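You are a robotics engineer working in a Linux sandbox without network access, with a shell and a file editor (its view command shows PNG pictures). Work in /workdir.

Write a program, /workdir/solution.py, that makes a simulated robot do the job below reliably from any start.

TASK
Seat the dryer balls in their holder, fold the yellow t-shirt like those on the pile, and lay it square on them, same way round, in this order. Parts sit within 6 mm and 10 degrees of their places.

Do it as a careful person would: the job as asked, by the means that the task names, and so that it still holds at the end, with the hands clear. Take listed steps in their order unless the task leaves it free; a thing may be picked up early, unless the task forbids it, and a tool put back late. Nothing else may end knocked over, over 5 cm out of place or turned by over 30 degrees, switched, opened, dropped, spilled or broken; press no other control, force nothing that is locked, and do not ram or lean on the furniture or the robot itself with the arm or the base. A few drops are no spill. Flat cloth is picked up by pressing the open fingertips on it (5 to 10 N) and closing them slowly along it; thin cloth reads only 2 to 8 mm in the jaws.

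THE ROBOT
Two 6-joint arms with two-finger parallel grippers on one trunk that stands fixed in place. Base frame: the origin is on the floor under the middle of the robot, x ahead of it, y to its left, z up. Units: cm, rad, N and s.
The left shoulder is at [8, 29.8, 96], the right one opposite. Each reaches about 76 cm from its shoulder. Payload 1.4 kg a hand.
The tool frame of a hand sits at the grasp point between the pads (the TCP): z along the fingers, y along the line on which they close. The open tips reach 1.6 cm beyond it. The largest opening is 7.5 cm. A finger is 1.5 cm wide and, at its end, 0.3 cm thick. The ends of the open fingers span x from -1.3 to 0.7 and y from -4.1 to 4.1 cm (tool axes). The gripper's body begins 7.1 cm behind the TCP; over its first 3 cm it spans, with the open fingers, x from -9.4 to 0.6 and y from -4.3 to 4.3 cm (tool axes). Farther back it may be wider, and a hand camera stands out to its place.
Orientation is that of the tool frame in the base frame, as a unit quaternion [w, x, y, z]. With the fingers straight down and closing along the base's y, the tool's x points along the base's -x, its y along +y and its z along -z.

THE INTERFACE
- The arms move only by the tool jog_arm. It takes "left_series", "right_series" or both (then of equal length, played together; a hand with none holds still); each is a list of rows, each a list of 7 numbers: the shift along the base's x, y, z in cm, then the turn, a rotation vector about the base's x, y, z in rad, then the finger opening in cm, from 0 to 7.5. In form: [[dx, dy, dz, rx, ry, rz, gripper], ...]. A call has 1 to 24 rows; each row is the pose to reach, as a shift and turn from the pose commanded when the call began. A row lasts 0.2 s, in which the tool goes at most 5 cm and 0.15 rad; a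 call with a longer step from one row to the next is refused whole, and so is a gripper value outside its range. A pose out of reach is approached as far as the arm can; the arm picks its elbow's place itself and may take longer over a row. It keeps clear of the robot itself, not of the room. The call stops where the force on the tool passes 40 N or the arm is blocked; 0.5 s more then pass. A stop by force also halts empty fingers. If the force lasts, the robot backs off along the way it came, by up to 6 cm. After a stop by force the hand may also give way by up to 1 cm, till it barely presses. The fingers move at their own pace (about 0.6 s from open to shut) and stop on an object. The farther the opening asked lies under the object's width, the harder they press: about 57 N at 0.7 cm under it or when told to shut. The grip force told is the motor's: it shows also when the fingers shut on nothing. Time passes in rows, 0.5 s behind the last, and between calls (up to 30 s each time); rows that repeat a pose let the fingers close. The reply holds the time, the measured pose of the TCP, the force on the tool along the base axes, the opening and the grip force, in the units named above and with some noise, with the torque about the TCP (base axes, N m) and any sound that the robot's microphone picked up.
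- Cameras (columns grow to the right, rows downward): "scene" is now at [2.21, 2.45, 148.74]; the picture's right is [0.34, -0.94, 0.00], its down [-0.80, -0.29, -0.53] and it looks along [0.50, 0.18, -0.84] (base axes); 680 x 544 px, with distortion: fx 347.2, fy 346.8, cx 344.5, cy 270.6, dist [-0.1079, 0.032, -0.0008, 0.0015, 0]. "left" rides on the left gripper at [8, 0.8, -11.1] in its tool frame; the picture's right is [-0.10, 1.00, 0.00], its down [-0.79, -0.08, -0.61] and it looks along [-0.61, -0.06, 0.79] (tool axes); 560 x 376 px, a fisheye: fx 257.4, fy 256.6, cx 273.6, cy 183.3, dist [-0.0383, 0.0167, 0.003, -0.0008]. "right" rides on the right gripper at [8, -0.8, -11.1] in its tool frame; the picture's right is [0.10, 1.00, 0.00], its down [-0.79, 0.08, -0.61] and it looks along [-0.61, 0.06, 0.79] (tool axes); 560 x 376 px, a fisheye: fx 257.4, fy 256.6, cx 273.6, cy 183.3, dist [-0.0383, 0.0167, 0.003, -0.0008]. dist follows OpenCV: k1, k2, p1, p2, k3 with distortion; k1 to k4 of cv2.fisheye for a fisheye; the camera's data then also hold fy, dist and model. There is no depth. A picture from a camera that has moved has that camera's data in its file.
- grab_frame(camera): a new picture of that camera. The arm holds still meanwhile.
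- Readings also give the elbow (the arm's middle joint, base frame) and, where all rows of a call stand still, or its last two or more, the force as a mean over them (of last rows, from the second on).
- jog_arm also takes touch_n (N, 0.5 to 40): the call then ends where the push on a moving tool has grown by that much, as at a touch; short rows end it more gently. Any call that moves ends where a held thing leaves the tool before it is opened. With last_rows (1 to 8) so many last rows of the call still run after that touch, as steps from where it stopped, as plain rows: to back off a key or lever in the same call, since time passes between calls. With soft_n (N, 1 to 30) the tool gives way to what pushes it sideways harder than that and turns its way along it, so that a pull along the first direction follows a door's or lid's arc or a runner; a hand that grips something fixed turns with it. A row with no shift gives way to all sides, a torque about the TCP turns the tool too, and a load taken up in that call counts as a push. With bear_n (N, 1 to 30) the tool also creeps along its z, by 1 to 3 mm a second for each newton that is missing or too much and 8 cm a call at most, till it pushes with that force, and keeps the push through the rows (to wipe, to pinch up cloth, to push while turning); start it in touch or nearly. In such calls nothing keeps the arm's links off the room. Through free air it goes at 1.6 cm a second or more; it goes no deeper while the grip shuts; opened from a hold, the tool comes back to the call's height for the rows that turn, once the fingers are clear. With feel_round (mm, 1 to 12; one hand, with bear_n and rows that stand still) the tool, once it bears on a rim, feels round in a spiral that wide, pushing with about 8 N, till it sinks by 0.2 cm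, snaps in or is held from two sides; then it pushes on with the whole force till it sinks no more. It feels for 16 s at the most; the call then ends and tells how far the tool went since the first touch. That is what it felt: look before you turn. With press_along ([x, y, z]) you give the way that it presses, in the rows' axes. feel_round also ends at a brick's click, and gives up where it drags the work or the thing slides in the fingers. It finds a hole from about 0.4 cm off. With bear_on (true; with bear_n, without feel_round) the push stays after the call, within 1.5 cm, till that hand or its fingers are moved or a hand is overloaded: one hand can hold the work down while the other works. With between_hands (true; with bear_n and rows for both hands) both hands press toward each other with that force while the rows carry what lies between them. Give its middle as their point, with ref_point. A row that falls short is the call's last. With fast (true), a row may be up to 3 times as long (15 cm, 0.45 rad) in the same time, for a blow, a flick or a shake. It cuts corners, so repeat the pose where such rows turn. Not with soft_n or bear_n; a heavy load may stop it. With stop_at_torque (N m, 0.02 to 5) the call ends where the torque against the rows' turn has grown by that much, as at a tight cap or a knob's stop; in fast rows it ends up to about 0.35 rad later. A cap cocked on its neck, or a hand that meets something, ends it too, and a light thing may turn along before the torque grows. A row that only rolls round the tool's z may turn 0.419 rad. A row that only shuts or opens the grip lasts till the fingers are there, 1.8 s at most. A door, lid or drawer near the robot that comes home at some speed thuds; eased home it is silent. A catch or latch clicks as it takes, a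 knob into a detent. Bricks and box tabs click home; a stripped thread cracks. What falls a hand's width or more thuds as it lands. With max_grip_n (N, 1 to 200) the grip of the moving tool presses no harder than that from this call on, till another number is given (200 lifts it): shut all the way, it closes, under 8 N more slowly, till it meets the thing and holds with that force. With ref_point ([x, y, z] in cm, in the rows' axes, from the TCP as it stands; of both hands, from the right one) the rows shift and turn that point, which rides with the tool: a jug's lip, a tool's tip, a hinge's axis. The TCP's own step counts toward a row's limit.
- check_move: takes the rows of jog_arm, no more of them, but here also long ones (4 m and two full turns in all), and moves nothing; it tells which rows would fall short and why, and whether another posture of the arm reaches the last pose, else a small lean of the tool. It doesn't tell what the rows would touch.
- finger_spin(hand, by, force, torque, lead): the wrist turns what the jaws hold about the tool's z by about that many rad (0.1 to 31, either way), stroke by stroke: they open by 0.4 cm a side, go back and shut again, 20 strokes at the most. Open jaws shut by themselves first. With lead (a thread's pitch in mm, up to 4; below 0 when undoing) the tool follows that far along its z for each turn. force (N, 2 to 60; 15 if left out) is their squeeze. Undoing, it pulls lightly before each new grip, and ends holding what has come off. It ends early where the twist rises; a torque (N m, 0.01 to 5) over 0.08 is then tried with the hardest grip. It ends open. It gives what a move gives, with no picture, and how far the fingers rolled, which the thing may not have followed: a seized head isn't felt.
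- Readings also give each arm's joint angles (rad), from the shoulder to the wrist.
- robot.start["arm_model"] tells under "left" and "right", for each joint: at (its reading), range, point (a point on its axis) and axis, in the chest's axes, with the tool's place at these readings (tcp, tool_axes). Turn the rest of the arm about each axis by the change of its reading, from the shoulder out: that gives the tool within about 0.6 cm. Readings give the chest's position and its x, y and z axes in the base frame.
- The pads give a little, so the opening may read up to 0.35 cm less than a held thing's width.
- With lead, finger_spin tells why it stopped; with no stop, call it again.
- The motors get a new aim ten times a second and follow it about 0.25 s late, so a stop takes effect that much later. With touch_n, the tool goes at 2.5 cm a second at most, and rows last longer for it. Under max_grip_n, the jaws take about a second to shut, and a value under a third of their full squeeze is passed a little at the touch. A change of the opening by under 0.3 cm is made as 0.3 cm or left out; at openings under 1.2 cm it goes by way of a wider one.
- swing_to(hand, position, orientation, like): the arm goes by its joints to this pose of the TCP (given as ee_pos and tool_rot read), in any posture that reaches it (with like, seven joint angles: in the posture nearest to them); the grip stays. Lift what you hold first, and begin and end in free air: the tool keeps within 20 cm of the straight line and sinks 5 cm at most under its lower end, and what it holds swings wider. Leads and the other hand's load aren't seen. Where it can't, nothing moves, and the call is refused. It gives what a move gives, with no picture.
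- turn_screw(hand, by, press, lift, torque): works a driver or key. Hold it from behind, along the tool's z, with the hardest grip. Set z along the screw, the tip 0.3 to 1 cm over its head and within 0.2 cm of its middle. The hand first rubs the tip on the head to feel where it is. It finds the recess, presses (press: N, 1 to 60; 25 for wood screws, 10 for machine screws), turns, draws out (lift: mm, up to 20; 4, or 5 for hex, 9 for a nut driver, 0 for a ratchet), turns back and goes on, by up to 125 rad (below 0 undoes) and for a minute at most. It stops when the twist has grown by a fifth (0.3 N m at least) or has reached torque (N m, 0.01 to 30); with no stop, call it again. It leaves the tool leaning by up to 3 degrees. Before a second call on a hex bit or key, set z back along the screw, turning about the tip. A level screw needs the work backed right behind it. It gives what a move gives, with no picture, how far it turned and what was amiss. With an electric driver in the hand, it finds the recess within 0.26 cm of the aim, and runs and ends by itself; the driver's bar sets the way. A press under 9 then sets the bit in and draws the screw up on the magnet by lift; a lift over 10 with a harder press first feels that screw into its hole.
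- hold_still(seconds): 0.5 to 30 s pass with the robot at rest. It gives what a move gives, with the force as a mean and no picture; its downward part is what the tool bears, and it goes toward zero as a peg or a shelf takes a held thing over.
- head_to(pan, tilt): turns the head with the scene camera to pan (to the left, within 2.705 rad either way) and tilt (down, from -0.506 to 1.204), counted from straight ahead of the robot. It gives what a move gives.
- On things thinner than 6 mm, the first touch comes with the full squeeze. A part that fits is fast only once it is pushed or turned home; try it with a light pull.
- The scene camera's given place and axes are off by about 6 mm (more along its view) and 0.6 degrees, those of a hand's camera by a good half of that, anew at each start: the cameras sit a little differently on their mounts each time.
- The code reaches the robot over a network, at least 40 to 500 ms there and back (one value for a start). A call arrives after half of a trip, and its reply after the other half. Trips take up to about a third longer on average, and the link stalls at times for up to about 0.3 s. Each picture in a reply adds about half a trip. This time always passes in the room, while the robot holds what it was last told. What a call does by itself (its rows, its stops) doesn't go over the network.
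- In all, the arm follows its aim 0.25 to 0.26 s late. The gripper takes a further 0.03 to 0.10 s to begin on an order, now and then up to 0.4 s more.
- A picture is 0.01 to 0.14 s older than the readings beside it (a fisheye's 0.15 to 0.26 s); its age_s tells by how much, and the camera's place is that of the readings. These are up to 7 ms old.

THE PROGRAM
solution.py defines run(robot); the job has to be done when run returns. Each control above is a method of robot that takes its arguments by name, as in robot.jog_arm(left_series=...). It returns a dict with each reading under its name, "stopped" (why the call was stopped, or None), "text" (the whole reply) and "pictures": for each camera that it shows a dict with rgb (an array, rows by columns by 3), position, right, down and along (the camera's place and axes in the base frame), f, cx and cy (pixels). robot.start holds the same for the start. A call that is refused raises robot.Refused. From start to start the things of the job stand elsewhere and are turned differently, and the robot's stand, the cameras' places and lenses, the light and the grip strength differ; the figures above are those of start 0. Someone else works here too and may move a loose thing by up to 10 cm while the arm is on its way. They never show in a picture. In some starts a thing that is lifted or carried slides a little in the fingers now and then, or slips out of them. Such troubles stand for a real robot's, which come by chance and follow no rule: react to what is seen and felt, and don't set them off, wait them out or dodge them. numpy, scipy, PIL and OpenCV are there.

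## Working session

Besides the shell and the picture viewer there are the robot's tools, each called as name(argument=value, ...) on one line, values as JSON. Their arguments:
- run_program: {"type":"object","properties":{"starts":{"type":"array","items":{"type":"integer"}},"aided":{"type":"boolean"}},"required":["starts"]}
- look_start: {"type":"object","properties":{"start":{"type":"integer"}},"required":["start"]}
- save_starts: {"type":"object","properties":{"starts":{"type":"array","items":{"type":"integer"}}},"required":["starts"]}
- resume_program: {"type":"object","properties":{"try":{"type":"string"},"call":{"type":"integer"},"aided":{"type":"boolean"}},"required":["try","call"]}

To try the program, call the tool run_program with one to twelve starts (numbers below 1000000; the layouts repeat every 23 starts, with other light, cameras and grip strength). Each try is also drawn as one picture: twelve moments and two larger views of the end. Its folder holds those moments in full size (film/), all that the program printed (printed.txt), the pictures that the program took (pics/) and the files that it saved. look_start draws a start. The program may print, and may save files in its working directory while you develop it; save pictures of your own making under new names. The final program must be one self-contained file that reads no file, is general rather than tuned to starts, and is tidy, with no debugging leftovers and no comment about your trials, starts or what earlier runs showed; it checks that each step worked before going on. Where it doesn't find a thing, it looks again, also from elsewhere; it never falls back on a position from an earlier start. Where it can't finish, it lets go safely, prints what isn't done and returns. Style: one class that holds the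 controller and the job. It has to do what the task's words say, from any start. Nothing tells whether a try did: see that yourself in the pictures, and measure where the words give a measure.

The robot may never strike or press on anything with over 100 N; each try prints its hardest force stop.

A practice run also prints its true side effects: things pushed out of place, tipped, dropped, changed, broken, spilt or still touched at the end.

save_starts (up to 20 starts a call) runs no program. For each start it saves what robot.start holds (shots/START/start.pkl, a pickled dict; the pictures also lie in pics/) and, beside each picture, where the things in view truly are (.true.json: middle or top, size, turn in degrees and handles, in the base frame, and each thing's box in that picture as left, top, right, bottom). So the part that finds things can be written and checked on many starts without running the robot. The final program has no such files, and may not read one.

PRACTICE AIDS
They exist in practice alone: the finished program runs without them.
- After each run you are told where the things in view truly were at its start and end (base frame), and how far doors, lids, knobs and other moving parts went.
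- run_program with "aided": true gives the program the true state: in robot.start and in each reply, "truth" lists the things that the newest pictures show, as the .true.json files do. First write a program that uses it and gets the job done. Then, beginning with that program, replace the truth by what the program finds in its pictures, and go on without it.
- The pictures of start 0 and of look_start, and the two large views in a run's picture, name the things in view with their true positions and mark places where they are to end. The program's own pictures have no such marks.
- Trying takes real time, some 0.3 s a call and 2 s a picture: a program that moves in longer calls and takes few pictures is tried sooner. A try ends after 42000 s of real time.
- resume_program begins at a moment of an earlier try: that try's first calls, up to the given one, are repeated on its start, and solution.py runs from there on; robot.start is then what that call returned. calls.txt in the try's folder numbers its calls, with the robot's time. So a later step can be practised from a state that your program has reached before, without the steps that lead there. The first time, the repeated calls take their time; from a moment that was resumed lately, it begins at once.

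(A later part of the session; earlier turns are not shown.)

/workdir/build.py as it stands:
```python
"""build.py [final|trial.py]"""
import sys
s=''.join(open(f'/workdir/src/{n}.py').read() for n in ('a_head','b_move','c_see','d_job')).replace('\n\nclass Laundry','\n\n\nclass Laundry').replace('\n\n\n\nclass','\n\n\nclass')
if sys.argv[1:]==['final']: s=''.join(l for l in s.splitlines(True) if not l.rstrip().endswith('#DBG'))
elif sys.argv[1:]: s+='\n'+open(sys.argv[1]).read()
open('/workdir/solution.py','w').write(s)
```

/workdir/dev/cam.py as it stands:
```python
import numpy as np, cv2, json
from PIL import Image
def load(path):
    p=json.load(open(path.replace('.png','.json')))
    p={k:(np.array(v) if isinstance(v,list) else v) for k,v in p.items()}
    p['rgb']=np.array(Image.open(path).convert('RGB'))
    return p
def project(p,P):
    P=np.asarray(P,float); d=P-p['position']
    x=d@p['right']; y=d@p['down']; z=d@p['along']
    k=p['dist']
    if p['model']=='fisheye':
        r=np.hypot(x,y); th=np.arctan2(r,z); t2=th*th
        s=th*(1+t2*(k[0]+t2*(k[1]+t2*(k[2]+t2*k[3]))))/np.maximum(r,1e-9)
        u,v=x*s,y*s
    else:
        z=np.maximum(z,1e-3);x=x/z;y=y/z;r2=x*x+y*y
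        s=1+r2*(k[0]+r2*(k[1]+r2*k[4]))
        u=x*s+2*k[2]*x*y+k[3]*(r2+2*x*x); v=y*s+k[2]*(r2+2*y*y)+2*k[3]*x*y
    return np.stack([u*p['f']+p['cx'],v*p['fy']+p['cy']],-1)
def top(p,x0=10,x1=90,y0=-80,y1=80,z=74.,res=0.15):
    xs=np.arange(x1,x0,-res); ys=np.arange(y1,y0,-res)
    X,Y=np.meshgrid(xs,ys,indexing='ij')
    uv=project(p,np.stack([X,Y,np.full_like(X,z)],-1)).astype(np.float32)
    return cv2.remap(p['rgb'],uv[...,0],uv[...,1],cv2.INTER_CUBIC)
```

```bash
cd /workdir && cat src/d_job.py
```

```text
    # ------------------------------------------------------------------ the dryer balls

    def survey(self):
        """Finds the table, the holder and the pile."""
        self.park(*HANDS)
        self.look()
        self.edge = self.edge or self.search(self.find_table, 'the table')
        self.holder = self.search_beside('left', self.find_holder, 'the ball holder')
        self.pile = self.search_beside('right', self.find_pile, 'the pile')
        block = placed(grid(1, 0.125) * HOLDER_HALF, self.holder.centre, self.holder.yaw)
        stack = placed(grid(1, 0.25) * (9.5, 8.8), self.pile.centre, self.pile.yaw)
        self.obstacles = np.r_[level(block, SEATED_Z + BALL_RADIUS), level(stack, PILE_TOP)]
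        note('SURVEY', self.now['t'], round(time.time() - self.t0), 'edge', self.edge, 'holder', self.holder.centre, self.holder.yaw, self.holder.score, 'pile', self.pile.centre, self.pile.yaw, self.pile.score)  #DBG

    def seat_balls(self):
        """Fills the holder's cups, looking at the table anew before each ball."""
        for _ in range(14):
            self.survey()
            if not self.holder.empty:
                return
            if self.holds_ball('left') or self.fetch_ball():
                self.seat_ball(max(self.holder.empty, key=lambda k: distance('left', self.holder.cups[k])))
        raise RuntimeError('the balls do not stay in their holder')

    def fetch_ball(self):
        """Takes a loose ball in the left hand, or brings it nearer with the right one."""
        balls = self.search(self.find_loose_balls, 'a loose dryer ball')
        ball = min(balls, key=lambda b: distance('left', b))
        shirt = self.find_shirt(TABLE + 1)
        clutter = np.concatenate([self.obstacles[:, :2], *([] if shirt is None else [shirt.points[::20]]),
                                  *(b[:2] + grid(2, 2) for b in balls if b is not ball)])
        note('BALL', ball, 'of', len(balls), 'cups', self.holder.empty, self.ball_scores, self.ball_rest)  #DBG
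        if distance('left', ball) < 56:
            return self.take_ball('left', ball, clutter)
        if self.take_ball('right', ball, clutter):
            spots = vec(self.edge + 22, 0) + grid(14, 2)
            room = norm(spots[:, None] - clutter).min(1)
            cost = np.maximum(distance('left', spots), distance('right', spots)) + 5 * np.maximum(0, 8 - room)
            place = at(spots[cost.argmin()] + self.shift_of('right'), BALL_Z + 0.1)
            rot = self.grip_rot('right', place, azimuth('right', place))
            self.move({'right': self.travel('right', at(place, 86), rot)})
            self.set_ball_down('right', place, rot)
        return False

    @staticmethod
    def grip_rot(hand, place, yaw):
        rot = within_reach(hand, place - UP, orient(yaw))
        if rot is None:
            raise RuntimeError('a ball or its place is out of reach')
        return rot

    def holds_ball(self, hand):
        return self.aim[hand][2] == BALL_GRIP and self.opening(hand) > BALL_GRIP + 0.2

    def take_ball(self, hand, ball, clutter):
        """Grips the ball, with the fingers clear of the clutter round it, and lifts it."""
        def crowding(yaw):
            fingers = ball[:2] + np.outer([4.1, -4.1], perp(toward(yaw)))
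            return 30 * max(0, 2.5 - norm(fingers[:, None] - clutter).min())

        facing = azimuth(hand, ball)
        yaw = min(facing + np.arange(-90, 91, 15), key=lambda y: crowding(y) + 0.2 * abs(y - facing))
        place = ball + at(self.shift_of(hand), 0)
        rot = self.grip_rot(hand, place, yaw)
        self.move({hand: self.travel(hand, place + 11 * UP, rot, 7.5) + [self.pose(hand, place + 5 * UP, rot)]})
        seen = self.ball_in_view(self.look_from(hand), place)
        if seen is None:
            return False
        if norm(seen - place) < 3:
            self.learn_shift(hand, (seen - ball)[:2])
        tip = seen + rot.apply(BALL_TO_TIP)
        if not self.move({hand: [self.pose(hand, tip + 4 * UP, rot), self.pose(hand, tip, rot, None, 1.5)]}):
            return False
        note('  at ball', hand, self.tip(hand), 'want', tip, 'yaw', yaw - facing, 'tilt', tilt_of(rot), self.now[hand + '_contact_force'])  #DBG
        self.move({hand: [(tip, None, None)] + [(tip + 0.1 * k * UP, None, BALL_GRIP) for k in (1, 0, 1, 0)]
                   + [self.pose(hand, at(tip, 86), rot)]})
        note('  holding', self.opening(hand), self.now[hand + '_grip_force'])  #DBG
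        return self.holds_ball(hand)

    def seat_ball(self, index):
        """Takes the ball over a cup, looks from the hand where the holder is, and sets the ball in."""
        cup = self.holder.cups[index] + self.shift_of('left')
        facing = azimuth('left', cup)
        askew = (self.holder.yaw - facing + 90) % 180 - 90
        rot = self.grip_rot('left', at(cup, BALL_Z), facing + askew - np.clip(askew, -35, 35))
        self.move({'left': self.travel('left', at(cup, 86), rot) + [self.pose('left', at(cup, 81), rot)]})
        seen = self.holder_in_view(self.look_from('left')) if self.holds_ball('left') else None
        if seen is not None:
            self.set_ball_down('left', at(placed(CUPS[index], seen.centre, seen.yaw), SEATED_Z + 0.4), rot)

    def set_ball_down(self, hand, centre, rot):
        tip = centre + rot.apply(BALL_TO_TIP)
        self.move({hand: [self.pose(hand, tip + 3.5 * UP, rot), self.pose(hand, tip, rot, None, 1.2)]}, free=False)
        note('  down', self.tip(hand), 'want', tip, 'tilt', tilt_of(rot), self.now[hand + '_contact_force'], self.opening(hand))  #DBG
        self.move({hand: [(tip + 0.1 * k * UP, None, 6.5) for k in (1, 0, 1)]
                   + [self.pose(hand, at(tip, 86), rot, None, 3)]})

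    # ------------------------------------------------------------------ spreading the shirt

    def choose_lane(self):
        """Where the shirt is to lie, collar toward the robot: the y of its middle, the x of its hem."""
        x, y = self.obstacles[:, :2].T

        def cost(place):
            lane, hem = place
            gap = (abs(y - lane) - np.interp(hem - x, [-8, -2, 16.5, 20], [0, 17, 17, 23])).min()
            reach, overhang = np.hypot(hem - 7.5, 18 + abs(lane)), self.edge + SHIRT_LENGTH - hem
            return (4 * max(0, 1.0 - gap) + 0.3 * max(0, 5 - gap) + 0.04 * lane ** 2 + 0.6 * max(0, 63 - hem)
                    + np.interp(reach, (56, 63, 73), (0, 3, 45)) + np.interp(overhang, (0, 4, 14), (0, 1.5, 30)))

        self.lane, self.hem = min(itertools.product(np.arange(-20, 16.0), np.arange(58, 72.0)), key=cost)
        self.front = max(self.edge + 3.5, 28)
        note('LANE', self.lane, 'gap', (abs(y - self.lane) - np.interp(self.hem - x, [-8, -2, 16.5, 20], [0, 17, 17, 23])).min(), 'hem', self.hem, 'edge', self.edge, 'reach', np.hypot(self.hem - 7.5, 18 + abs(self.lane)))  #DBG

    def turn_heap(self):
        """Slides the heap into the lane, its sleeve to the left and its collar to the right."""
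        goal = vec(self.front + 12, self.lane)
        for _ in range(3):
            centre = self.shirt.points.mean(0)
            turn = (235 - heading(self.heap_ends()[1] - centre) + 90) % 360 - 90
            note('HEAP', centre, 'turn', turn, 'goal', goal)  #DBG
            if abs(turn) < 25 and norm(centre - goal) < 7:
                return
            hand = min(HANDS, key=lambda h: max(distance(h, centre), distance(h, goal)))
            ends = [at(point + self.shift_of(hand), TABLE + 2.4) for point in (centre, goal)]
            turn = np.clip(1.15 * turn, -190, 190)
            yaw = (azimuth(hand, ends[0]) + azimuth(hand, ends[1]) - turn) / 2
            tilt = max(tilt_of(self.grip_rot(hand, end, y)) for end, y in zip(ends, (yaw, yaw + turn)))
            path = []
            for slid, turned in ((0, 0), (0.3, 0.1), (0.55, 0.35), (0.8, 0.65), (1, 1)):
                tip = ends[0] + slid * (ends[1] - ends[0])
                path.append(self.pose(hand, tip, leaning(tilt, azimuth(hand, tip)) * orient(yaw + turned * turn)))
            self.move({hand: self.travel(hand, ends[0] + 9 * UP, path[0][1], 7.5) + [(*path[0], 2.5)]})
            self.move({hand: path[1:] + [self.pose(hand, ends[1] + 9 * UP, path[-1][1])]})
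            self.park(hand)
            self.look_at_shirt(TABLE + 1)

    def lay_out(self, spots, across, profile, yaws, away, width=3.5):
        """Lifts the shirt by two spots and lays it down along a profile of (x, z); tells if it held.

        across gives each hand's distance to the left of the lane, away its move ahead and apart at the end.
        """
        routes = {hand: [at(spot, TABLE), at(spot, TABLE + 10)] + [vec(x, self.lane + y, z) for x, z in profile]
                  for hand, spot, y in zip(HANDS, spots, across)}
        note('LAY', spots, across)  #DBG
        poses = self.grasp(routes, dict(zip(HANDS, yaws)), width=width, span=60)
        if poses is None:
            return False
        held = self.draw(poses, 0, None, 4.6)
        self.release(HANDS, (away[0], 0), away[1])
        return held

    def shake_out_heap(self):
        """Lifts the heap by its sleeve and collar, so that it falls open."""
        self.look_at_shirt(TABLE + 1)
        self.turn_heap()
        sleeve, collar = self.heap_ends()
        spots = [self.inside(sleeve, 1.2), collar + 2 * unit(self.shirt.points.mean(0) - collar)]
        near = self.front
        far = min(near + 34, 67)
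        profile = [(far - 7, 112), (far, 106), (0.44 * near + 0.56 * far, 86), (near, TABLE + 1.5)]
        aside = np.clip(5 - self.room([(near + x, self.lane - 21) for x in (8, 16, 24)]).min(), 0, 4)
        return self.lay_out(spots, (aside + 9.5, aside - 9.5), profile, (30, 120), (-2, 2), width=4)

    def hang_by_sleeves(self, first):
        """Lifts the shirt by both sleeves and lays it down with the hem away from the robot."""
        outline = self.shirt.outline
        if first:
            beside = outline[norm(outline - self.outermost(outline, vec(-1.2, -1))) < 24]
            ends = [self.outermost(outline, vec(-1.2, 1)), self.outermost(beside, vec(0.3, -1))]
        else:
            ends = [self.outermost(outline, vec(-0.3, side)) for side in (1, -1)]
        spots = [self.inside(end, 1.0) for end in ends]
        across = (19.5 - np.maximum(0, norm(np.subtract(spots, ends)) - 2)) * (1, -1)
        near = self.front
        far = min(near + 29, 67)
        profile = [(far - 7, 107), (far, 102), (near + 16, 85), (near, TABLE + 1.3)]
        return self.lay_out(spots, across, profile, (-45, 45), (0, 2.5))

    def hang_by_hem(self):
        """Lifts the shirt by the corners of its hem and draws it out flat, away from the robot."""
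        frame = self.shirt_frame()
        outline = self.shirt.outline[self.in_frame(frame, self.shirt.outline)[:, 0] < 9]
        spots = [self.inside(self.outermost(outline, toward(frame.yaw + 180 + 45 * side), 0.2), 1.1)
                 for side in (1, -1)]
        near = max(self.hem - 44, 20)
        profile = [(near + 2, 114), (near, 104 if near < self.edge - 2 else 110),
                   (self.hem - 30, 96), (self.hem - 14, 84), (self.hem - 1, TABLE + 1.3)]
        half = min(norm(spots[0] - spots[1]) / 2 + 0.2, SHIRT_WIDTH / 2 - 0.7)
        return self.lay_out(spots, (half, -half), profile, (-75, 75), (1, 1))

    def lies_flat(self):
        frame = self.body_frame(HANDS)
        return frame.misfit < 0.42 and abs(frame.yaw - 180) < 15

    def spread_shirt(self):
        """Brings the shirt from its heap to lying flat in the lane."""
        last = None
        for _ in range(11):
            self.look_at_shirt()
            if self.shirt.area < 0.4 * SHIRT_AREA:
                last = 'heap' if self.shake_out_heap() else None
            elif self.shirt.area > 0.85 * SHIRT_AREA and self.lies_flat():
                return
            elif last == 'sleeves':
                last = 'hem' if self.hang_by_hem() else last
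            else:
                last = 'sleeves' if self.hang_by_sleeves(first=last == 'heap') else last
        raise RuntimeError('the t-shirt does not come to lie flat')

    # ------------------------------------------------------------------ folding the shirt

    def side_edge(self, frame, hand, low, high):
        """How far the shirt reaches toward the hand's side between two distances from the hem."""
        a, b = self.in_frame(frame, self.shirt.points).T
        return (-SIDE[hand] * b[(a > low) & (a < high)]).max(initial=0)

    def fold_spots(self, frame, side):
        """Where that side's hand pinches the hem's corner, and the other one the sleeve."""
        spots = self.shirt.xy[self.shirt.depth > 1.4]
        a, b = (self.in_frame(frame, spots) * (1, -SIDE[side])).T
        hindrance = 3 * np.maximum(0, 3.5 - self.room(spots)) + 3 * np.maximum(0, self.edge + 2.5 - spots[:, 0])
        corner = 0.7 * a - b + 1.5 * np.maximum(0, distance(side, spots) - 62)
        sleeve = 0.4 * abs(a - 26.5) - b + 3 * np.maximum(0, distance(OTHER[side], spots) - 62)
        return {side: spots[(corner + hindrance).argmin()], OTHER[side]: spots[(sleeve + hindrance).argmin()]}

    def fold_routes(self, frame, side, spots):
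        """Each hand's way most of the way over the fold line. The sleeve's begins in the air."""
        mirror, routes = vec(1, -SIDE[side]), {}
        for hand, spot in spots.items():
            a, b = self.in_frame(frame, spot) * mirror
            if hand == side:
                end = min(2 * FOLD_LINE + 2 - b, b - 4)
                route = [(a, b, 0)] + [(a - 0.3, *point) for point in arc(b, end, 1.0, (35, 80, 130)) + [(end, 1.6)]]
            else:
                wait, end = min(12, b - 3), min(4.5, b - 5)
                route = [(a, wait + (end - wait) * k, z) for k, z in ((0, 3), (0.2, 4.5), (0.5, 5), (0.8, 4), (1, 2.6))]
            routes[hand] = [at(placed(point[:2] * mirror, frame.origin, frame.yaw), TABLE + point[2])
                            for point in np.array(route)]
            note('SIDE', side, hand, a, b, end, 'r', distance(hand, spot))  #DBG
        return routes

    def draw_fold_in(self, frame, side, poses, lines):
        """Watches a side's fold, and draws each hand on until the fold lies on that hand's line."""
        inward, stations = at(placed((0, SIDE[side]), 0, frame.yaw), 0), np.arange(6, 33, 2)
        for limit in (4, 2.5):
            a, b = self.yellow_in(frame)
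            edges = vec(*((-SIDE[side] * b[abs(a - station) < 1]).max(initial=0) for station in stations))
            seen = edges > max(np.percentile(edges, 75) - 2.5, 4)
            note('  fold edge', edges, [self.tip(h) for h in poses])  #DBG
            if seen.sum() < 6:
                return
            fold = np.polyfit(stations[seen], edges[seen], 1)
            more = {hand: np.clip(2 * (np.polyval(fold, 4 if hand == side else 28) - 0.2 - line), -1, limit)
                    for hand, line in lines.items() if hand in poses}
            note('  more', more, lines)  #DBG
            if max(more.values()) < 0.8:
                return
            poses = {hand: [(path[-1][0] + more[hand] * inward, path[-1][1])] for hand, path in poses.items()}
            if not self.draw(poses, 0, None, 1.5):
                return
        a, b = self.yellow_in(frame); note('  fold edge', vec(*((-SIDE[side] * b[abs(a - k) < 1]).max(initial=0) for k in stations)))  #DBG

    def fold_side(self, frame, side, lines):
        """Folds one side in to the hands' lines. The sleeve is first turned out of the other arm's way."""
        across, inward = OTHER[side], placed((0, SIDE[side]), 0, frame.yaw)
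        spots = {hand: spot for hand, spot in self.fold_spots(frame, side).items() if hand in lines}
        routes = self.fold_routes(frame, side, spots)
        tips, rots = self.plan(routes, {hand: azimuth(hand, route[0]) for hand, route in routes.items()}, None, 30)
        if rots is None:
            return
        poses = {}
        if across in lines:
            lifting = [at(spots[across], TABLE), at(spots[across] + 1.2 * inward, TABLE + 2.6), routes[across][0]]
            lifted = self.grasp({across: lifting}, {across: azimuth(across, lifting[0])}, width=3.2)
            if lifted is None:
                return
            sleeve = list(zip(tips[across][1:-1] - tips[across][1] + lifted[across][1][0], rots[across][1:-1]))
            self.draw({across: [lifted[across][0], sleeve[0]]}, 0, None, 3)
            poses[across] = sleeve[1:]
        if side in lines and self.holds_cloth(poses):
            poses.update(self.take_hold({side: spots[side]}, tips, rots, 3.2) or {})
        if self.holds_cloth(lines) and self.draw(poses, 0, None, 2.5):
            self.draw_fold_in(frame, side, poses, lines)
        if poses:
            if START % 2: return self.release(poses, inward)  #DBG
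            self.release(poses, 2.5 * inward, brush=True)

    def bring_sleeve_near(self, frame, side):
        """Slides the shirt sideways if that sleeve is too far from the hand across; tells if it was."""
        mirror, across = vec(1, -SIDE[side]), OTHER[side]
        sleeve, way = placed((27, 17) * mirror, frame.origin, frame.yaw), vec(0, -SIDE[side])
        leading = placed([(a, -FOLD_LINE) for a in range(0, 38, 3)] * mirror, frame.origin, frame.yaw)
        gone = 0
        while distance(across, sleeve + gone * way) > 60.5 and self.room(leading + gone * way).min() > 3:
            gone += 0.5
        if gone < 3.5:
            return False
        spots = {hand: placed(spot * mirror, frame.origin, frame.yaw) for hand, spot in ((side, (5, 1)), (across, (28, -4)))}
        self.slide(spots, {hand: azimuth(hand, spot) for hand, spot in spots.items()}, gone * way)
        return True

    def fold_sides(self):
        """Folds both sides in, so that a straight strip is left."""
        order = HANDS if self.lane < 0 else HANDS[::-1]
        for k, side in enumerate(order):
            frame = self.body_frame(order[k:])
            if k and self.bring_sleeve_near(frame, side):
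                self.look_at_shirt()
                frame = self.body_frame([side])
            parts = {side: (1, 7), OTHER[side]: (24, 32)}
            first = {hand: self.side_edge(frame, OTHER[side], *part) if k else FOLD_LINE for hand, part in parts.items()}
            lines = {hand: FOLD_LINE + np.clip(0.7 * (FOLD_LINE - edge), -1.2, 1.2) for hand, edge in first.items()}
            for _ in range(3):
                self.fold_side(frame, side, lines)
                self.look_at_shirt()
                note('  edges', vec(*(self.side_edge(frame, side, k - 1, k + 1) for k in range(2, 33, 2))), vec(*(self.side_edge(frame, OTHER[side], k - 1, k + 1) for k in (2, 9, 18, 28))))  #DBG
                excess = {hand: self.side_edge(frame, side, *parts[hand]) - line for hand, line in lines.items()}
                lines = {hand: line for hand, line in lines.items() if excess[hand] > 2.4}
                if not lines:
                    break
            if max(excess.values()) > 4:
                raise RuntimeError('a side of the t-shirt does not fold in')

    def shoulder_spots(self, frame):
        """Where to pinch the strip on either side of its collar: far enough apart for both hands."""
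        left, right = (self.side_edge(frame, hand, frame.length - 7, frame.length - 4) for hand in HANDS)
        half, spots = np.clip((left + right) / 2 - 2.0, 5.6, 6.8), {}
        for hand in HANDS:
            line = placed([(a, (right - left) / 2 - SIDE[hand] * half) for a in frame.length - np.arange(1, 5, 0.1)],
                          frame.origin, frame.yaw)
            depths = self.depth_in_shirt(line)
            spots[hand] = line[np.argmax(depths >= min(1.4, depths.max() - 0.2))]
        return spots

    def fold_in_half(self, frame):
        """Lifts the strip by its shoulders, draws it nearer, and lays them over on the hem."""
        nearest = frame.origin[0] - SHIRT_LENGTH + 2.5
        short = max(self.edge + 2.5, 26.5) - nearest
        if short > 0:
            spots = {hand: placed((14, -5.8 * SIDE[hand]), frame.origin, frame.yaw) for hand in HANDS}
            yaws = {hand: frame.yaw - 180 - 55 * SIDE[hand] for hand in HANDS}
            return self.slide(spots, yaws, -min(short + 1.5, 12) * toward(frame.yaw))
        pull = max(0, min(frame.origin[0] - 57, nearest - 24, frame.origin[0] - self.edge - 23))
        routes = {}
        for hand, spot in self.shoulder_spots(frame).items():
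            start, b = self.in_frame(frame, spot)
            end, taut = pull + frame.length - start, b + 0.6 * np.sign(b)
            route = [(start + min(pull, 1.5) - 0.5, 4), (start + pull - 2.2, 7)]
            route += arc(start + pull, end, 0.6, (60, 90, 120, 150)) + [(end, 2.6)]
            routes[hand] = [at(spot, TABLE)] + [at(placed((a, taut), frame.origin, frame.yaw), TABLE + z)
                                                for a, z in route]
            note('HALF', hand, frame.length, 'pull', pull, start, b)  #DBG
        poses = self.grasp(routes, {hand: frame.yaw - 180 - 75 * SIDE[hand] for hand in HANDS}, None, 3.2, 15, 6)
        if poses is None:
            return None
        if self.draw(poses, 0, 2, 3.5):
            a, b = self.yellow_in(frame)
            hem = self.hem_line(a, b)
            corners = np.percentile(b[a < hem + 4], (1, 99))
            note('  hem', hem - pull, corners)  #DBG
            offset = np.clip((hem - pull, corners.mean() - 0.5), -3, 3)
            self.draw(poses, 2, None, 3.5, placed(offset, 0, frame.yaw))
            self.look()  #DBG
        return self.release(HANDS, (4, 0), brush=True)

    def fold_shirt(self):
        self.choose_lane()
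        self.spread_shirt()
        self.fold_sides()
        for _ in range(4):
            self.fold_in_half(self.axis_frame())
            self.look_at_shirt(TABLE + 0.8)
            self.packet_frame(0)  #DBG
            if np.ptp(self.shirt.points[:, 0]) < 28:
                return
        raise RuntimeError('the t-shirt does not fold in half')

    # ------------------------------------------------------------------ the pile

    def drag_onto_pile(self, packet):
        """Lifts the folded shirt by a corner of its fold and draws it onto the pile."""
        pile = self.pile
        spot = self.inside(placed((-packet.length / 2, -packet.width / 2), packet.origin, packet.yaw), 1.1)
        goal = placed(self.in_frame(packet, spot), pile.centre, pile.yaw)
        back, first, turn = unit(pile.centre - goal), heading(spot - packet.origin), wrap(pile.yaw - packet.yaw)
        lift = 18
        lift = (15.5, 18, 20)[START % 3]  #DBG
        points, headings, gone = towing_path(
            spot, first, goal + 0.6 * (lift - 4) * back, first + turn,
            lambda p: (distance('right', p) < 69) & (p[:, 0] < self.edge + TABLE_DEPTH - 7))
        points[:, 0] = np.minimum(points[:, 0], self.edge + TABLE_DEPTH - 5)
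        heights = np.minimum(np.interp(gone, (0, 6, 14, 20), (4.5, 9, 15, lift)),
                             np.interp(gone[-1] - gone, (22, 32), (lift, 13)))
        route = [at(spot, TABLE), *level(points, TABLE + heights)]
        route += [at(goal + k * back, PILE_TOP + z) for k, z in ((4.5, 8.5), (1.5, 3.5), (0, 2))]
        turns = [about_z(angle - first) for angle in (first, *headings)] + [about_z(turn)] * 3
        note('DRAG', spot, goal, 'turn', turn, 'lift', lift)  #DBG
        poses = self.grasp({'right': route}, {'right': wrap(first + 90)}, turns, width=4, roll=6)
        if poses is None:
            return False
        for k in (-6, -3):  #DBG
            self.draw(poses, 0, k, 2.5); self.look(); poses = {'right': poses['right'][k:]}  #DBG
        held = self.draw(poses, 0, None, 2.5) and self.square_on_pile(poses, back)
        self.release(['right'], -1.5 * back, brush=True)
        return held

    def square_on_pile(self, poses, back):
        """Looks how the held shirt lies on the pile, and lifts, draws and lays its corner till it is square."""
        moved = np.zeros(2)
        for _ in range(3):
            self.look_at_shirt(PILE_TOP + 1.2)
            packet = self.packet_frame(self.pile.yaw)
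            off, askew = packet.origin - self.pile.centre, np.radians(packet.yaw - self.pile.yaw)
            short, aside = off @ back, 15 * askew - 0.5 * off @ perp(back)
            note('WATCH', placed(off, 0, -self.pile.yaw), np.degrees(askew), packet.length, packet.width, 'short', short, 'aside', aside)  #DBG
            if short < 0.6 and abs(aside) < 0.8:
                break
            moved += np.clip(aside, -3, 3) * perp(back) - np.clip(short, -1, 3.5) * back
            if not self.draw(poses, -3, None, 2, moved):
                return False
        return True

    def stack_shirt(self):
        for _ in range(3):
            self.survey()
            self.shirt = self.search(lambda: self.find_shirt(TABLE + 1.2), 'the folded t-shirt')
            if self.drag_onto_pile(self.packet_frame(0)):
                break
        self.look_at_shirt(PILE_TOP + 1.2)
        packet = self.packet_frame(self.pile.yaw)
        note('RESULT', placed(packet.origin - self.pile.centre, 0, -self.pile.yaw), packet.yaw - self.pile.yaw, packet.length, packet.width)  #DBG

    # ------------------------------------------------------------------ the whole job

    def let_go(self):
        """Sets down what the hands still hold and takes them away."""
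        for hand in HANDS:
            if self.holds_ball(hand):
                place = vec(self.edge + 8, 15 * SIDE[hand], BALL_Z + 0.1)
                rot = orient(azimuth(hand, place))
                self.move({hand: self.travel(hand, at(place, 86), rot)})
                self.set_ball_down(hand, place, rot)
        self.move({hand: [(None, None, 6.5)] * 3 for hand in HANDS})
        self.park(*HANDS)

    def run(self):
        steps = [('seat the dryer balls', self.seat_balls), ('fold the t-shirt', self.fold_shirt),
                 ('lay it on the pile', self.stack_shirt)]
        self.now = self.robot.head_to(pan=0.0, tilt=HEAD_TILT)
        steps = trial(self, steps)  #DBG
        for done, (_, step) in enumerate(steps):
            try:
                step()
            except (RuntimeError, self.robot.Refused) as trouble:
                self.let_go()
                print(f'Not done: {", ".join(name for name, _ in steps[done:])}; {trouble}.')
                note('FAILED', trouble)  #DBG
                return
        print('Done.')


def trial(job, steps): return steps  #DBG
def run(robot):
    LaundryJob(robot).run()
```

```bash
cd /workdir && sed -n 62,98p src/b_move.py && cat src/c_see.py
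```

```text
        free tells that the hands end in the air. Returns False if they ran into something.
        """
        poses = self.steps(paths, speed)
        while any(poses.values()):
            part = {hand: path[:24] for hand, path in poses.items()}
            self.now = self.robot.jog_arm(**self.series(part))
            done, stopped = len(part[next(iter(part))]), self.now['stopped']
            if stopped:
                done = 1 + np.argmin(sum(norm([pose[0] for pose in path] - self.tip(hand))
                                         for hand, path in part.items()))
            self.aim.update({hand: path[done - 1] for hand, path in part.items()})
            poses = {hand: path[done:] for hand, path in poses.items()}
            if stopped or any('reach' in key for key in self.now):
                note('  STOPPED', self.now['t'], stopped, [(k, v) for k, v in self.now.items() if 'reach' in k], [self.tip(h) for h in paths])  #DBG
                for hand in paths:
                    self.aim[hand] = (self.tip(hand) - self.sag[hand], self.rot(hand), self.aim[hand][2])
                if stopped and 'left the' not in stopped:
                    return False
                poses = self.steps({hand: [(tip + self.sag[hand], rot, grip) for tip, rot, grip in path]
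                                    for hand, path in poses.items()}, 4.7)
        for hand in paths if free else ():
            tip, rot, grip = self.aim[hand]
            self.sag[hand] = self.tip(hand) - tip
            if (self.rot(hand) * rot.inv()).magnitude() > 0.1:
                note('  ROT OFF', hand, (self.rot(hand) * rot.inv()).magnitude())  #DBG
                self.aim[hand] = (tip, self.rot(hand), grip)
        return True

    @staticmethod
    def pose(hand, tip, rot, opening=None, *speed):
        """A way point that is tilted further where reach needs it, and clear of the trunk."""
        tilted = within_reach(hand, tip, rot) if posture(hand, tip, rot)[0] < 0.03 else None
        rot = rot if tilted is None else tilted
        return (tip + vec(max(0, 1.3 - trunk_gap(tip, rot)), 0, 0), rot, opening, *speed)

    def travel(self, hand, tip, rot, opening=None, start=None):
    # ------------------------------------------------------------------ seeing

    def look(self):
        """A new picture from the scene camera."""
        reply = self.robot.grab_frame(camera='scene')
        self.scene = develop(reply['pictures']['scene'])
        self.things = reply.get('truth') or []  #DBG
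        if time.time() - self.t0 > 7200: raise RuntimeError('time')  #DBG

    def look_from(self, hand):
        """A new picture from a hand's camera, with the gripper and the lens's rim blanked out."""
        picture = self.robot.grab_frame(camera=hand)['pictures'][hand]
        rot, half = self.rot(hand), self.opening(hand) / 2
        tcp = self.tip(hand) - rot.apply(TIP)
        hidden = cv2.dilate((picture['rgb'].max(2) < 8).astype(np.uint8), np.ones((9, 9)))
        hidden[250:] = 1
        for side in (1, -1):
            finger = [(x, side * (half + y), 2.0) for x in (-1, 0.6) for y in (-0.45, 0.7)]
            finger += [(x, side * (half + y), -5) for x in (-3, 0.8) for y in (-0.4, 3.4)]
            corners = project(picture, tcp + rot.apply(finger)).astype(np.int32)
            cv2.fillConvexPoly(hidden, cv2.convexHull(corners), 1)
        return develop(picture, hidden > 0)

    def search(self, finder, what):
        """What finder makes of the scene; where it finds nothing, the head turns and looks again."""
        found = finder()
        for pan in (0.0, -0.45, 0.45):
            if found is not None:
                break
            self.park(*HANDS)
            self.now = self.robot.head_to(pan=pan, tilt=HEAD_TILT)
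            self.look()
            found = finder()
            self.now = self.robot.head_to(pan=0.0, tilt=HEAD_TILT)
        if found is None:
            raise RuntimeError(f'I cannot find {what}')
        return found

    def search_beside(self, hand, finder, what):
        """Searches for a thing that the hand may hide. It moves aside only then: a wall may be near."""
        found = finder()
        if hand not in self.wide and (found is None or SIDE[hand] * found.centre[1] > 38):
            self.wide.add(hand)
            self.park(hand)
            self.look()
            found = None
        return found or self.search(finder, what)

    def find_table(self):
        """The x of the table's front edge."""
        colour, xy = from_above(self.scene, 'colour', (12, -25), (55, 25), TABLE, 0.2)
        light = np.median(np.nan_to_num(colour[..., 2], nan=-2), axis=1)
        rise = (light[6:] - light[:-6]) * (light[6:] > -0.3)
        return xy[rise.argmax() + 3, 0, 0] if rise.max() > 0.3 else None

    def patches(self, layer, z, gap):
        """The patches of one colour on the table, each as its points, the largest first."""
        values, xy = from_above(self.scene, layer, (self.edge - 1, -95),
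                                (self.edge + TABLE_DEPTH, 85), z, 0.25)
        mask = ndimage.binary_opening(values > 0.5)
        labels, count = ndimage.label(ndimage.binary_dilation(mask, iterations=gap))
        return sorted((xy[mask & (labels == k + 1)] for k in range(count)), key=len, reverse=True)

    @staticmethod
    def fit_pose(score, centre, yaw, span, turn):
        """The centre and yaw near the given ones that score best, found from coarse to fine."""
        for half, step, swing in ((span, 0.4, turn), (0.4, 0.1, turn / 5)):
            centres = centre + grid(half, step)
            yaws = yaw + np.linspace(-swing, swing, 9)
            scores = np.array([score(centres, y) for y in yaws])
            i, j = np.unravel_index(scores.argmax(), scores.shape)
            centre, yaw = centres[j], yaws[i]
        return SimpleNamespace(centre=centre, yaw=yaw, score=scores.max())

    @staticmethod
    def contrast(picture, layer, centres, yaw, points, normals, z, width=0.3):
        """For each centre, how much more of the layer lies inside each edge point than outside."""
        sides = []
        for offset in (-width, width):
            xy = centres[:, None] + placed(points + offset * normals, 0, yaw)
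            sides.append(sample(picture, layer, level(xy, z)))
        return sides[0] - sides[1]

    def fit_holder(self, picture, centre, yaw, span, turn):
        """The holder's pose, by its outline and the rims of its empty cups."""
        long, wide = HOLDER_HALF
        edge = [((a, s * wide), (0, s)) for s in (1, -1) for a in np.linspace(-9.3, 9.3, 14)]
        edge += [((s * long, b), (s, 0)) for s in (1, -1) for b in np.linspace(-3, 3, 8)]
        points, normals = np.array(edge, float).transpose(1, 0, 2)
        sight = picture['position'][:2] - placed(points, centre, yaw)
        z = np.where((placed(normals, 0, yaw) * sight).sum(1) > 0, TABLE, HOLDER_TOP)
        spokes = np.array([toward(a) for a in range(0, 360, 24)] * 3)
        rims = spokes * CUP_RADIUS + np.repeat(CUPS, 15, axis=0)

        def score(centres, angle):
            outline = self.contrast(picture, 'wood', centres, angle, points, normals, z)
            cups = self.contrast(picture, 'colour', centres, angle, rims, spokes, HOLDER_TOP)
            shade = np.clip(-cups[..., 2], -0.1, 0.4) * (abs(cups[..., 0]) < 0.12)
            return (np.nansum(outline, 1) + np.nansum(shade, 1)) / len(points)

        return self.fit_pose(score, centre, yaw, span, turn)

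    def find_holder(self):
        fits = []
        for points in self.patches('wood', HOLDER_TOP, 5):
            if 40 < len(points) / 16 < 260:
                axis = np.linalg.eigh(np.cov(points.T))[1][:, 1]
                fits.append(self.fit_holder(self.scene, points.mean(0), heading(axis), 3.2, 10))
        best = max(fits, key=lambda fit: fit.score, default=None)
        if best is None or best.score < 0.3:
            return None
        best.cups = placed(CUPS, best.centre, best.yaw)
        wood = sample(self.scene, 'wood', level(best.cups[:, None] + grid(1, 0.5), SEATED_Z))
        best.empty = [k for k in range(len(CUPS)) if wood[k].mean() > 0.5]
        return best

    def holder_in_view(self, picture):
        """The holder as the left hand's camera sees it, or None if it is not where it stood."""
        centre = self.holder.centre + self.shift_of('left')
        best = max((self.fit_holder(picture, start, self.holder.yaw, 3.2, 8)
                    for start in placed(CUPS, centre, self.holder.yaw)),
                   key=lambda fit: fit.score - 0.03 * norm(fit.centre - centre))
        note('  holder seen', best.centre - centre, best.yaw - self.holder.yaw, best.score)  #DBG
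        return best if best.score > 0.2 and norm(best.centre - centre) < 3.2 else None

    def find_pile(self):
        """The pose of the pile's top shirt; its yaw points to the collar."""
        patches = self.patches('red', PILE_TOP - 1.1, 3)
        if not patches or len(patches[0]) / 16 < 200:
            return None
        points, directions = along_line(FOLDED_OUTLINE + [(a, -b) for a, b in FOLDED_OUTLINE[-2::-1]])
        normals = directions[:, ::-1] * (1, -1)
        spokes = np.array([toward(a) for a in range(120, 241, 15)])

        def score(centres, angle):
            outline = self.contrast(self.scene, 'red', centres, angle, points, normals, PILE_TOP - 1.1, 0.4)
            neck = self.contrast(self.scene, 'colour', centres, angle, vec(8, 0) + 4.2 * spokes, spokes,
                                 PILE_TOP - 1.1, 0.7)
            shade = np.clip(-neck[..., 0] - neck[..., 2], -0.12, 0.12)
            return np.nansum(outline, 1) / len(points) + 1.5 * np.nansum(shade, 1) / len(spokes)

        best = max((self.fit_pose(score, patches[0].mean(0), yaw, 1.6, 15) for yaw in range(0, 360, 30)),
                   key=lambda fit: fit.score)
        best.yaw = wrap(best.yaw)
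        return best if best.score > 0.5 else None

    @staticmethod
    def roundness(picture, centres, band=0.14, full=0.3):
        """For each centre, how well a grey ball there explains the picture (0 to 1)."""
        sight = unit(centres - picture['position'])
        first = unit(np.cross(sight, [0, 1, 0]))
        angles = np.linspace(0, 2 * np.pi, 20, endpoint=False)[:, None]
        ring = first[:, None] * np.cos(angles) + np.cross(sight, first)[:, None] * np.sin(angles)
        core, inner, outer = (sample(picture, 'colour', centres[:, None] + ring * k * BALL_RADIUS)
                              for k in (0.55, 1 - band, 1 + band))
        step = np.minimum(norm(outer - inner) / full, 1) - 0.3 * np.minimum(norm(inner - core) / 0.6, 1)
        grey = (norm(inner[..., :2]) < 0.17) & (core[..., 2] > -1.6) & (inner[..., 2] < 0)
        return np.where(np.isnan(step), 0.25, step * grey).mean(1)

    def find_loose_balls(self):
        """The middles of the balls that lie on the table, at most one for each empty cup."""
        colour, xy = from_above(self.scene, 'colour', (self.edge, -85),
                                (self.edge + TABLE_DEPTH, 85), BALL_Z, 0.4)
        shade = colour[..., 2]
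        spots = xy[(norm(colour[..., :2]) < 0.15) & (shade < -0.15) & (shade > -1.2)]
        spots = spots[norm(spots[:, None] - self.holder.cups).min(1) > 3]
        scores = self.roundness(self.scene, level(spots, BALL_Z))
        balls = []
        self.ball_scores = []  #DBG
        while len(balls) < len(self.holder.empty) and scores.max(initial=0) > (0.76 if balls else 0.55):
            near = level(spots[scores.argmax()] + grid(0.4, 0.1), BALL_Z)
            fine = self.roundness(self.scene, near)
            weight = np.maximum(fine - fine.max() + 0.05, 0)
            balls.append(weight @ near / weight.sum())
            self.ball_scores.append(round(float(scores.max()), 2))  #DBG
            scores[norm(spots - balls[-1][:2]) < 4] = 0
        self.ball_rest = scores.max(initial=0)  #DBG
        return balls or None

    def ball_in_view(self, picture, place):
        """The middle of a ball near the place, by its direction and apparent size; or None."""
        spots = place + level(grid(3.6, 0.3), 0)
        scores = self.roundness(picture, spots)
        if scores.max() < 0.5:
            note('  no ball', scores.max())  #DBG
            return None
        rays = spots[scores.argmax()] + level(grid(0.6, 0.1), 0) - picture['position']
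        centres = (picture['position'] + rays * np.linspace(0.9, 1.1, 17)[:, None, None]).reshape(-1, 3)
        best = centres[self.roundness(picture, centres, 0.04, 0.6).argmax()]
        note('  ball seen', spots[scores.argmax()] - place, scores.max(), 'fine', best - place)  #DBG
        return best

    def find_shirt(self, z=TABLE + 0.4):
        """The yellow shirt as it appears on the level z: points, outline, area and depth map."""
        step, low = 0.2, vec(self.edge - 8, -90)
        values, xy = from_above(self.scene, 'yellow', low, (self.edge + TABLE_DEPTH + 4, 60), z, step)
        mask = cv2.morphologyEx((values > 0.5).astype(np.uint8), cv2.MORPH_OPEN, np.ones((3, 3)))
        contours = cv2.findContours(mask, cv2.RETR_EXTERNAL, cv2.CHAIN_APPROX_NONE)[0]
        contour = max(contours, key=cv2.contourArea, default=None)
        if contour is None or cv2.contourArea(contour) * step ** 2 < 100:
            return None
        mask = cv2.drawContours(mask * 0, [contour], -1, 1, -1) > 0
        depth = (ndimage.distance_transform_edt(mask) - ndimage.distance_transform_edt(~mask)) * step
        return SimpleNamespace(points=xy[mask], outline=low + contour[:, 0, ::-1] * step, z=z, low=low,
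                               step=step, xy=xy, depth=depth, area=mask.sum() * step ** 2)

    def look_at_shirt(self, z=TABLE + 0.4):
        self.look()
        self.shirt = self.search(lambda: self.find_shirt(z), 'the yellow t-shirt')
        note('LOOK', self.now['t'], round(time.time() - self.t0), 'area', round(self.shirt.area), [(t['centre'], t['own_corners'], t['neck']) for t in self.things if 'yellow' in t['name']])  #DBG

    def depth_in_shirt(self, points):
        """How far inside the shirt's outline the points lie (below zero: outside)."""
        cells = np.moveaxis((points - self.shirt.low) / self.shirt.step, -1, 0)
        return ndimage.map_coordinates(self.shirt.depth, cells, order=1, mode='nearest')

    def seen_shift(self, hand):
        """How far from its place in the scene picture a touching hand's camera sees the shirt's edge."""
        picture, tip, guess = self.look_from(hand), self.tip(hand), self.shift_of(hand)
        yellow, xy = from_above(picture, 'yellow', tip[:2] - 6.5, tip[:2] + 6.5, tip[2], 0.1)
        lit = sample(picture, 'colour', level(xy, tip[2]))[..., 2] > -1.3
        cloth = ndimage.binary_opening(yellow > 0.5)
        bare = ndimage.binary_opening((yellow < 0.5) & lit, iterations=2)
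        edge = xy[cloth & ndimage.binary_dilation(bare, iterations=2) & (norm(xy - tip[:2]) < 6.5)]
        if len(edge) < 40:
            note('  shift', hand, 'no edge')  #DBG
            return None
        offsets = grid(3, 0.1)
        misfit = abs(self.depth_in_shirt(edge[::len(edge) // 60 + 1] - guess - offsets[:, None]) - 0.2)
        cost = np.minimum(misfit, 0.8).mean(1) + 0.025 * (offsets ** 2).sum(1)
        note('  shift', hand, guess, '+', offsets[cost.argmin()], 'n', len(edge), 'cost', cost.min())  #DBG
        return guess + offsets[cost.argmin()] if cost.min() < 0.45 else None

    def inside(self, point, depth):
        """The nearest point that lies that deep inside the shirt's outline, and clear of other things."""
        deep = self.shirt.xy[self.shirt.depth > min(depth, self.shirt.depth.max() / 2)]
        return deep[(norm(deep - point) + 5 * np.maximum(0, 3.5 - self.room(deep))).argmin()]

    @staticmethod
    def outermost(points, direction, band=0.4):
        """The middle of those points that reach farthest in the direction."""
        extent = points @ unit(direction)
        return points[extent > extent.max() - band].mean(0)

    def heap_ends(self):
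        """The heap's two protruding ends: a pointed one (sleeve) and a blunt one (collar)."""
        centre = self.shirt.points.mean(0)
        rays = self.shirt.outline - centre
        angles = np.round(heading(rays.T)).astype(int) % 360
        radius = np.zeros(360)
        np.maximum.at(radius, angles, norm(rays))
        radius = ndimage.maximum_filter1d(radius, 3, mode='wrap')
        pointed, blunt = (ndimage.gaussian_filter1d(radius, s, mode='wrap') for s in (3, 7))
        blunt -= 0.5 * ndimage.gaussian_filter1d(radius, 25, mode='wrap')
        collar, gap = max(itertools.product(range(360), range(110, 150)),
                          key=lambda c: blunt[c[0]] + pointed[c[0] - c[1]])
        return [centre + toward(a) * radius[a] for a in (collar - gap, collar)]

    def axis_frame(self):
        """Axes of a shirt that lies straight: a runs from the middle of the hem to that of the collar."""
        frame = SimpleNamespace(origin=self.shirt.points.mean(0), yaw=180.0)
        for _ in range(2):
            outline = self.in_frame(frame, self.shirt.outline)
            sides = [(outline[side * outline[:, 1] > 2], side) for side in (1, -1)]
            hem = np.mean([self.outermost(half, vec(-1, 0.7 * side), 0.3) for half, side in sides], 0)
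            neck = np.mean([self.outermost(half, vec(1, 0.2 * side), 0.3) for half, side in sides], 0)
            frame.origin, frame.yaw = placed(hem, frame.origin, frame.yaw), frame.yaw + heading(neck - hem)
        a, b = self.in_frame(frame, self.shirt.points).T
        frame.origin = placed((self.hem_line(a, b), 0), frame.origin, frame.yaw)
        frame.length = a.max() - 0.2 - self.hem_line(a, b)
        note('  axis', frame.origin, frame.yaw, 'L', frame.length, [(a, round(float(self.side_edge(frame, 'left', a - 1, a + 1)), 1), round(float(self.side_edge(frame, 'right', a - 1, a + 1)), 1)) for a in (2, 8, 14, 20, 26, 31)])  #DBG
        return frame

    @staticmethod
    def hem_line(a, b):
        """Where the middle of the hem lies among points of the shirt."""
        middle = a[abs(b) < 4]
        return np.percentile(middle, 0.5) - 0.15 if len(middle) else 0.0

    def shirt_frame(self, yaw=180.0):
        """Axes of the shirt: a runs from the middle of the hem to the collar, b across it."""
        points, best = self.shirt.points, None
        for angle in yaw + np.arange(-30, 31.0):
            a, b = points @ toward(angle), points @ perp(toward(angle))
            hem = np.percentile(a, 0.5) - 0.15
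            body = b[a < hem + 16]
            low, high = np.percentile(body, [0.7, 99.3]) + vec(-0.15, 0.15)
            fill = len(body) * self.shirt.step ** 2 / (16 * (high - low))
            if best is None or fill > best.fill:
                best = SimpleNamespace(origin=placed((hem, (low + high) / 2), 0, angle), yaw=angle,
                                       width=high - low, length=a.max() - 0.2 - hem, fill=fill)
        note('  frame', best.origin, best.yaw, 'W', best.width, 'L', best.length, 'fill', best.fill)  #DBG
        return best

    @staticmethod
    def in_frame(frame, points):
        return placed(points - frame.origin, 0, -frame.yaw)

    def yellow_in(self, frame):
        """Looks, and returns a and b of all that is yellow, though an arm may cut the shirt in parts."""
        self.look()
        yellow, xy = from_above(self.scene, 'yellow', frame.origin - (45, 32), frame.origin + (10, 32),
                                TABLE + 0.6, 0.2)
        return self.in_frame(frame, xy[ndimage.binary_opening(yellow > 0.5)]).T

    def body_frame(self, sides):
        """Axes of the spread shirt, fitted to its outline on these sides; misfit tells how well."""
        half = np.concatenate([along_line(line)[0] for line in BODY_OUTLINE]) - (18, 0)
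        points = np.concatenate([half * (1, -SIDE[side]) for side in sides])
        guess = self.axis_frame()
        middle = placed((18, 0), guess.origin, guess.yaw)
        points = points[placed(points, middle, guess.yaw)[:, 0] > self.edge + 0.5]

        def fitted(scale):
            def score(centres, yaw):
                depths = self.depth_in_shirt(centres[:, None] + placed(scale * points, 0, yaw))
                return -np.minimum(abs(depths), 1.5).mean(1)

            fit = self.fit_pose(score, middle, guess.yaw, 4, 10)
            return SimpleNamespace(origin=placed((-18 * scale, 0), fit.centre, fit.yaw), yaw=fit.yaw,
                                   misfit=-fit.score, length=SHIRT_LENGTH * scale)

        frame = min(map(fitted, (0.99, 1.005, 1.02, 1.035)), key=lambda fit: fit.misfit)
        note('  body', frame.origin, frame.yaw, 'misfit', frame.misfit, frame.length)  #DBG
        return frame

    def packet_frame(self, yaw):
        """The rectangle round the folded shirt, its yaw within 45 degrees of the given one."""
        rays = (self.shirt.points - self.shirt.points.mean(0)) @ (1, 1j)
        yaw += (np.degrees(np.angle((rays ** 4).sum())) / 4 - yaw) % 90 - 45  # its corners set this phase
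        local = placed(self.shirt.points, 0, -yaw)
        length, width = np.ptp(local, axis=0)
        centre = placed(np.percentile(local, (1.5, 98.5), axis=0).mean(0), 0, yaw)
        note('  packet', centre, yaw, 'L', length, 'W', width, 'fill', self.shirt.area / length / width)  #DBG
        return SimpleNamespace(origin=centre, yaw=yaw, length=length, width=width)
```

```bash
cd /workdir && ls dev dev/sim runs | head -150 && cat dev/packs.py && cat dev/mockall.sh
```

```text
dev:
__pycache__
base.py
big.py
cam.py
core.py
data.py
e1.py
e10.py
e11.py
e12.py
e13.py
e14.py
e15.py
e16.py
e17.py
e2.py
e3.py
e4.py
e5.py
e6.py
e7.py
e8.py
e9.py
ed.py
ends.py
f1.py
flats.py
half.py
halfpinch.py
k1.py
k2.py
k3.py
lanes.py
layouts.py
lib.py
log.sh
m4.py
mock.py
mock2.py
mockall.sh
packs.py
pinches.py
pk.py
probe.py
probe2.py
probe3.py
probe4.py
probe5.py
probe6.py
roll.py
shadow.py
sheet.py
sides.py
sim
stage.py
t1.py
t2.py
t3.py
t4.py
t5.py
tops.py
tv.py

dev/sim:
cal1.py
cal2.py
cloth.py
common.py
v1.py
w1.py
x1.py
x2.py
x3.py
x4.py
x5.py
x6.py
x7.py
x8.py
y1.py
y2.py
y3.py
y4.py
z1.py
z2.py
z3.py
z4.py
z5.py

runs:
002_start1
004_start7
005_start7
006_start0
006_start1
006_start10
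006_start11
006_start12
006_start2
006_start3
006_start4
006_start5
006_start6
006_start8
006_start9
007_start103
007_start11
007_start126
007_start34
007_start57
007_start80
008_start103
008_start11
008_start126
008_start34
008_start57
008_start80
009_start30
009_start36
009_start37
009_start38
009_start39
009_start40
009_start41
009_start42
009_start43
009_start44
009_start45
010_start57
011_start57
012_start11
013_start103
013_start11
013_start126
013_start34
013_start57
013_start80
014_start108
014_start131
014_start16
014_start39
014_start62
014_start85
015_start108
015_start131
015_start16
015_start39
015_start62
015_start85
016_start108
"""packs.py run... : strip before the half fold, and packet after it"""
import sys,glob,os,re
sys.path.insert(0,'/workdir/dev')
from cam import *
S=int(os.environ.get('S',300)); cols=int(os.environ.get('C',6)); ims=[]
for d in [d for r in sys.argv[1:] for d in sorted(glob.glob(f'/workdir/runs/{r}*'))]:
    log=open(d+'/log.txt').read()
    if 'HALF' not in log: continue
    i=log.rindex('HALF'); 
    if 'packet' not in log[i:]: continue
    t0=float(re.findall(r'LOOK (\S+)',log[:i])[-1]); t1=float(re.findall(r'LOOK (\S+)',log[i:])[0])
    x0,y0,w0=map(float,re.findall(r'axis \[\s*(\S+)\s+(\S+)\s*\] (\S+)',log[:i])[-1]); x0+=18*np.cos(np.radians(w0)); y0+=18*np.sin(np.radians(w0))
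    x1,y1,w1=map(float,re.findall(r'packet \[\s*(\S+)\s+(\S+)\s*\] (\S+)',log[i:])[0])
    ts=[float(l.split()[1]) for l in open(d+'/calls.txt') if 'grab_frame' in l]
    ps=sorted(p for p in glob.glob(d+'/pics/*.png') if not os.path.basename(p).startswith('000')); ts=ts[len(ts)-len(ps):]
    ts,ps=zip(*[(u,p) for u,p in zip(ts,ps) if 'scene' in p]); row=[]
    for t,x,y,D,cut in ((t0,x0,y0,44,0.16),(t1,x1,y1,30,0.04)):
        k=min(range(len(ts)),key=lambda k:abs(ts[k]-t-0.3)+(9 if ts[k]<t-0.06 else 0))
        im=top(load(ps[k]),x0=x-D/2,x1=x+D/2,y0=y-D/2,y1=y+D/2,res=D/S,z=75)[:S,:S]
        im=np.clip(im*(205/np.percentile(im,90)),0,255).astype(np.uint8)[:,int(cut*S):S-int(cut*S)].copy()
        cv2.putText(im,os.path.basename(d).replace('start','')+' '+os.path.basename(ps[k])[:3],(3,11),0,0.4,(255,0,0),1); row.append(im)
    ims.append(np.hstack(row))
while len(ims)%cols: ims.append(ims[0]*0)
Image.fromarray(np.vstack([np.hstack(ims[i:i+cols]) for i in range(0,len(ims),cols)])).save('/tmp/a.png')
cd /workdir; python3 build.py; (python3 dev/mock2.py 0 1 2 3 4 5 6 7 8 9 10 11 > /tmp/m1 2>&1 &  python3 dev/mock2.py 12 13 14 15 16 17 18 19 20 21 22 > /tmp/m2 2>&1; wait); cat /tmp/m1 /tmp/m2 | sed 's/np.float64//g; s/array//g; s/  */ /g' | cut -c1-150 | grep -v -E '^Done|cpu' | tr '\n' ';' | sed 's/==/\n/g'
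```

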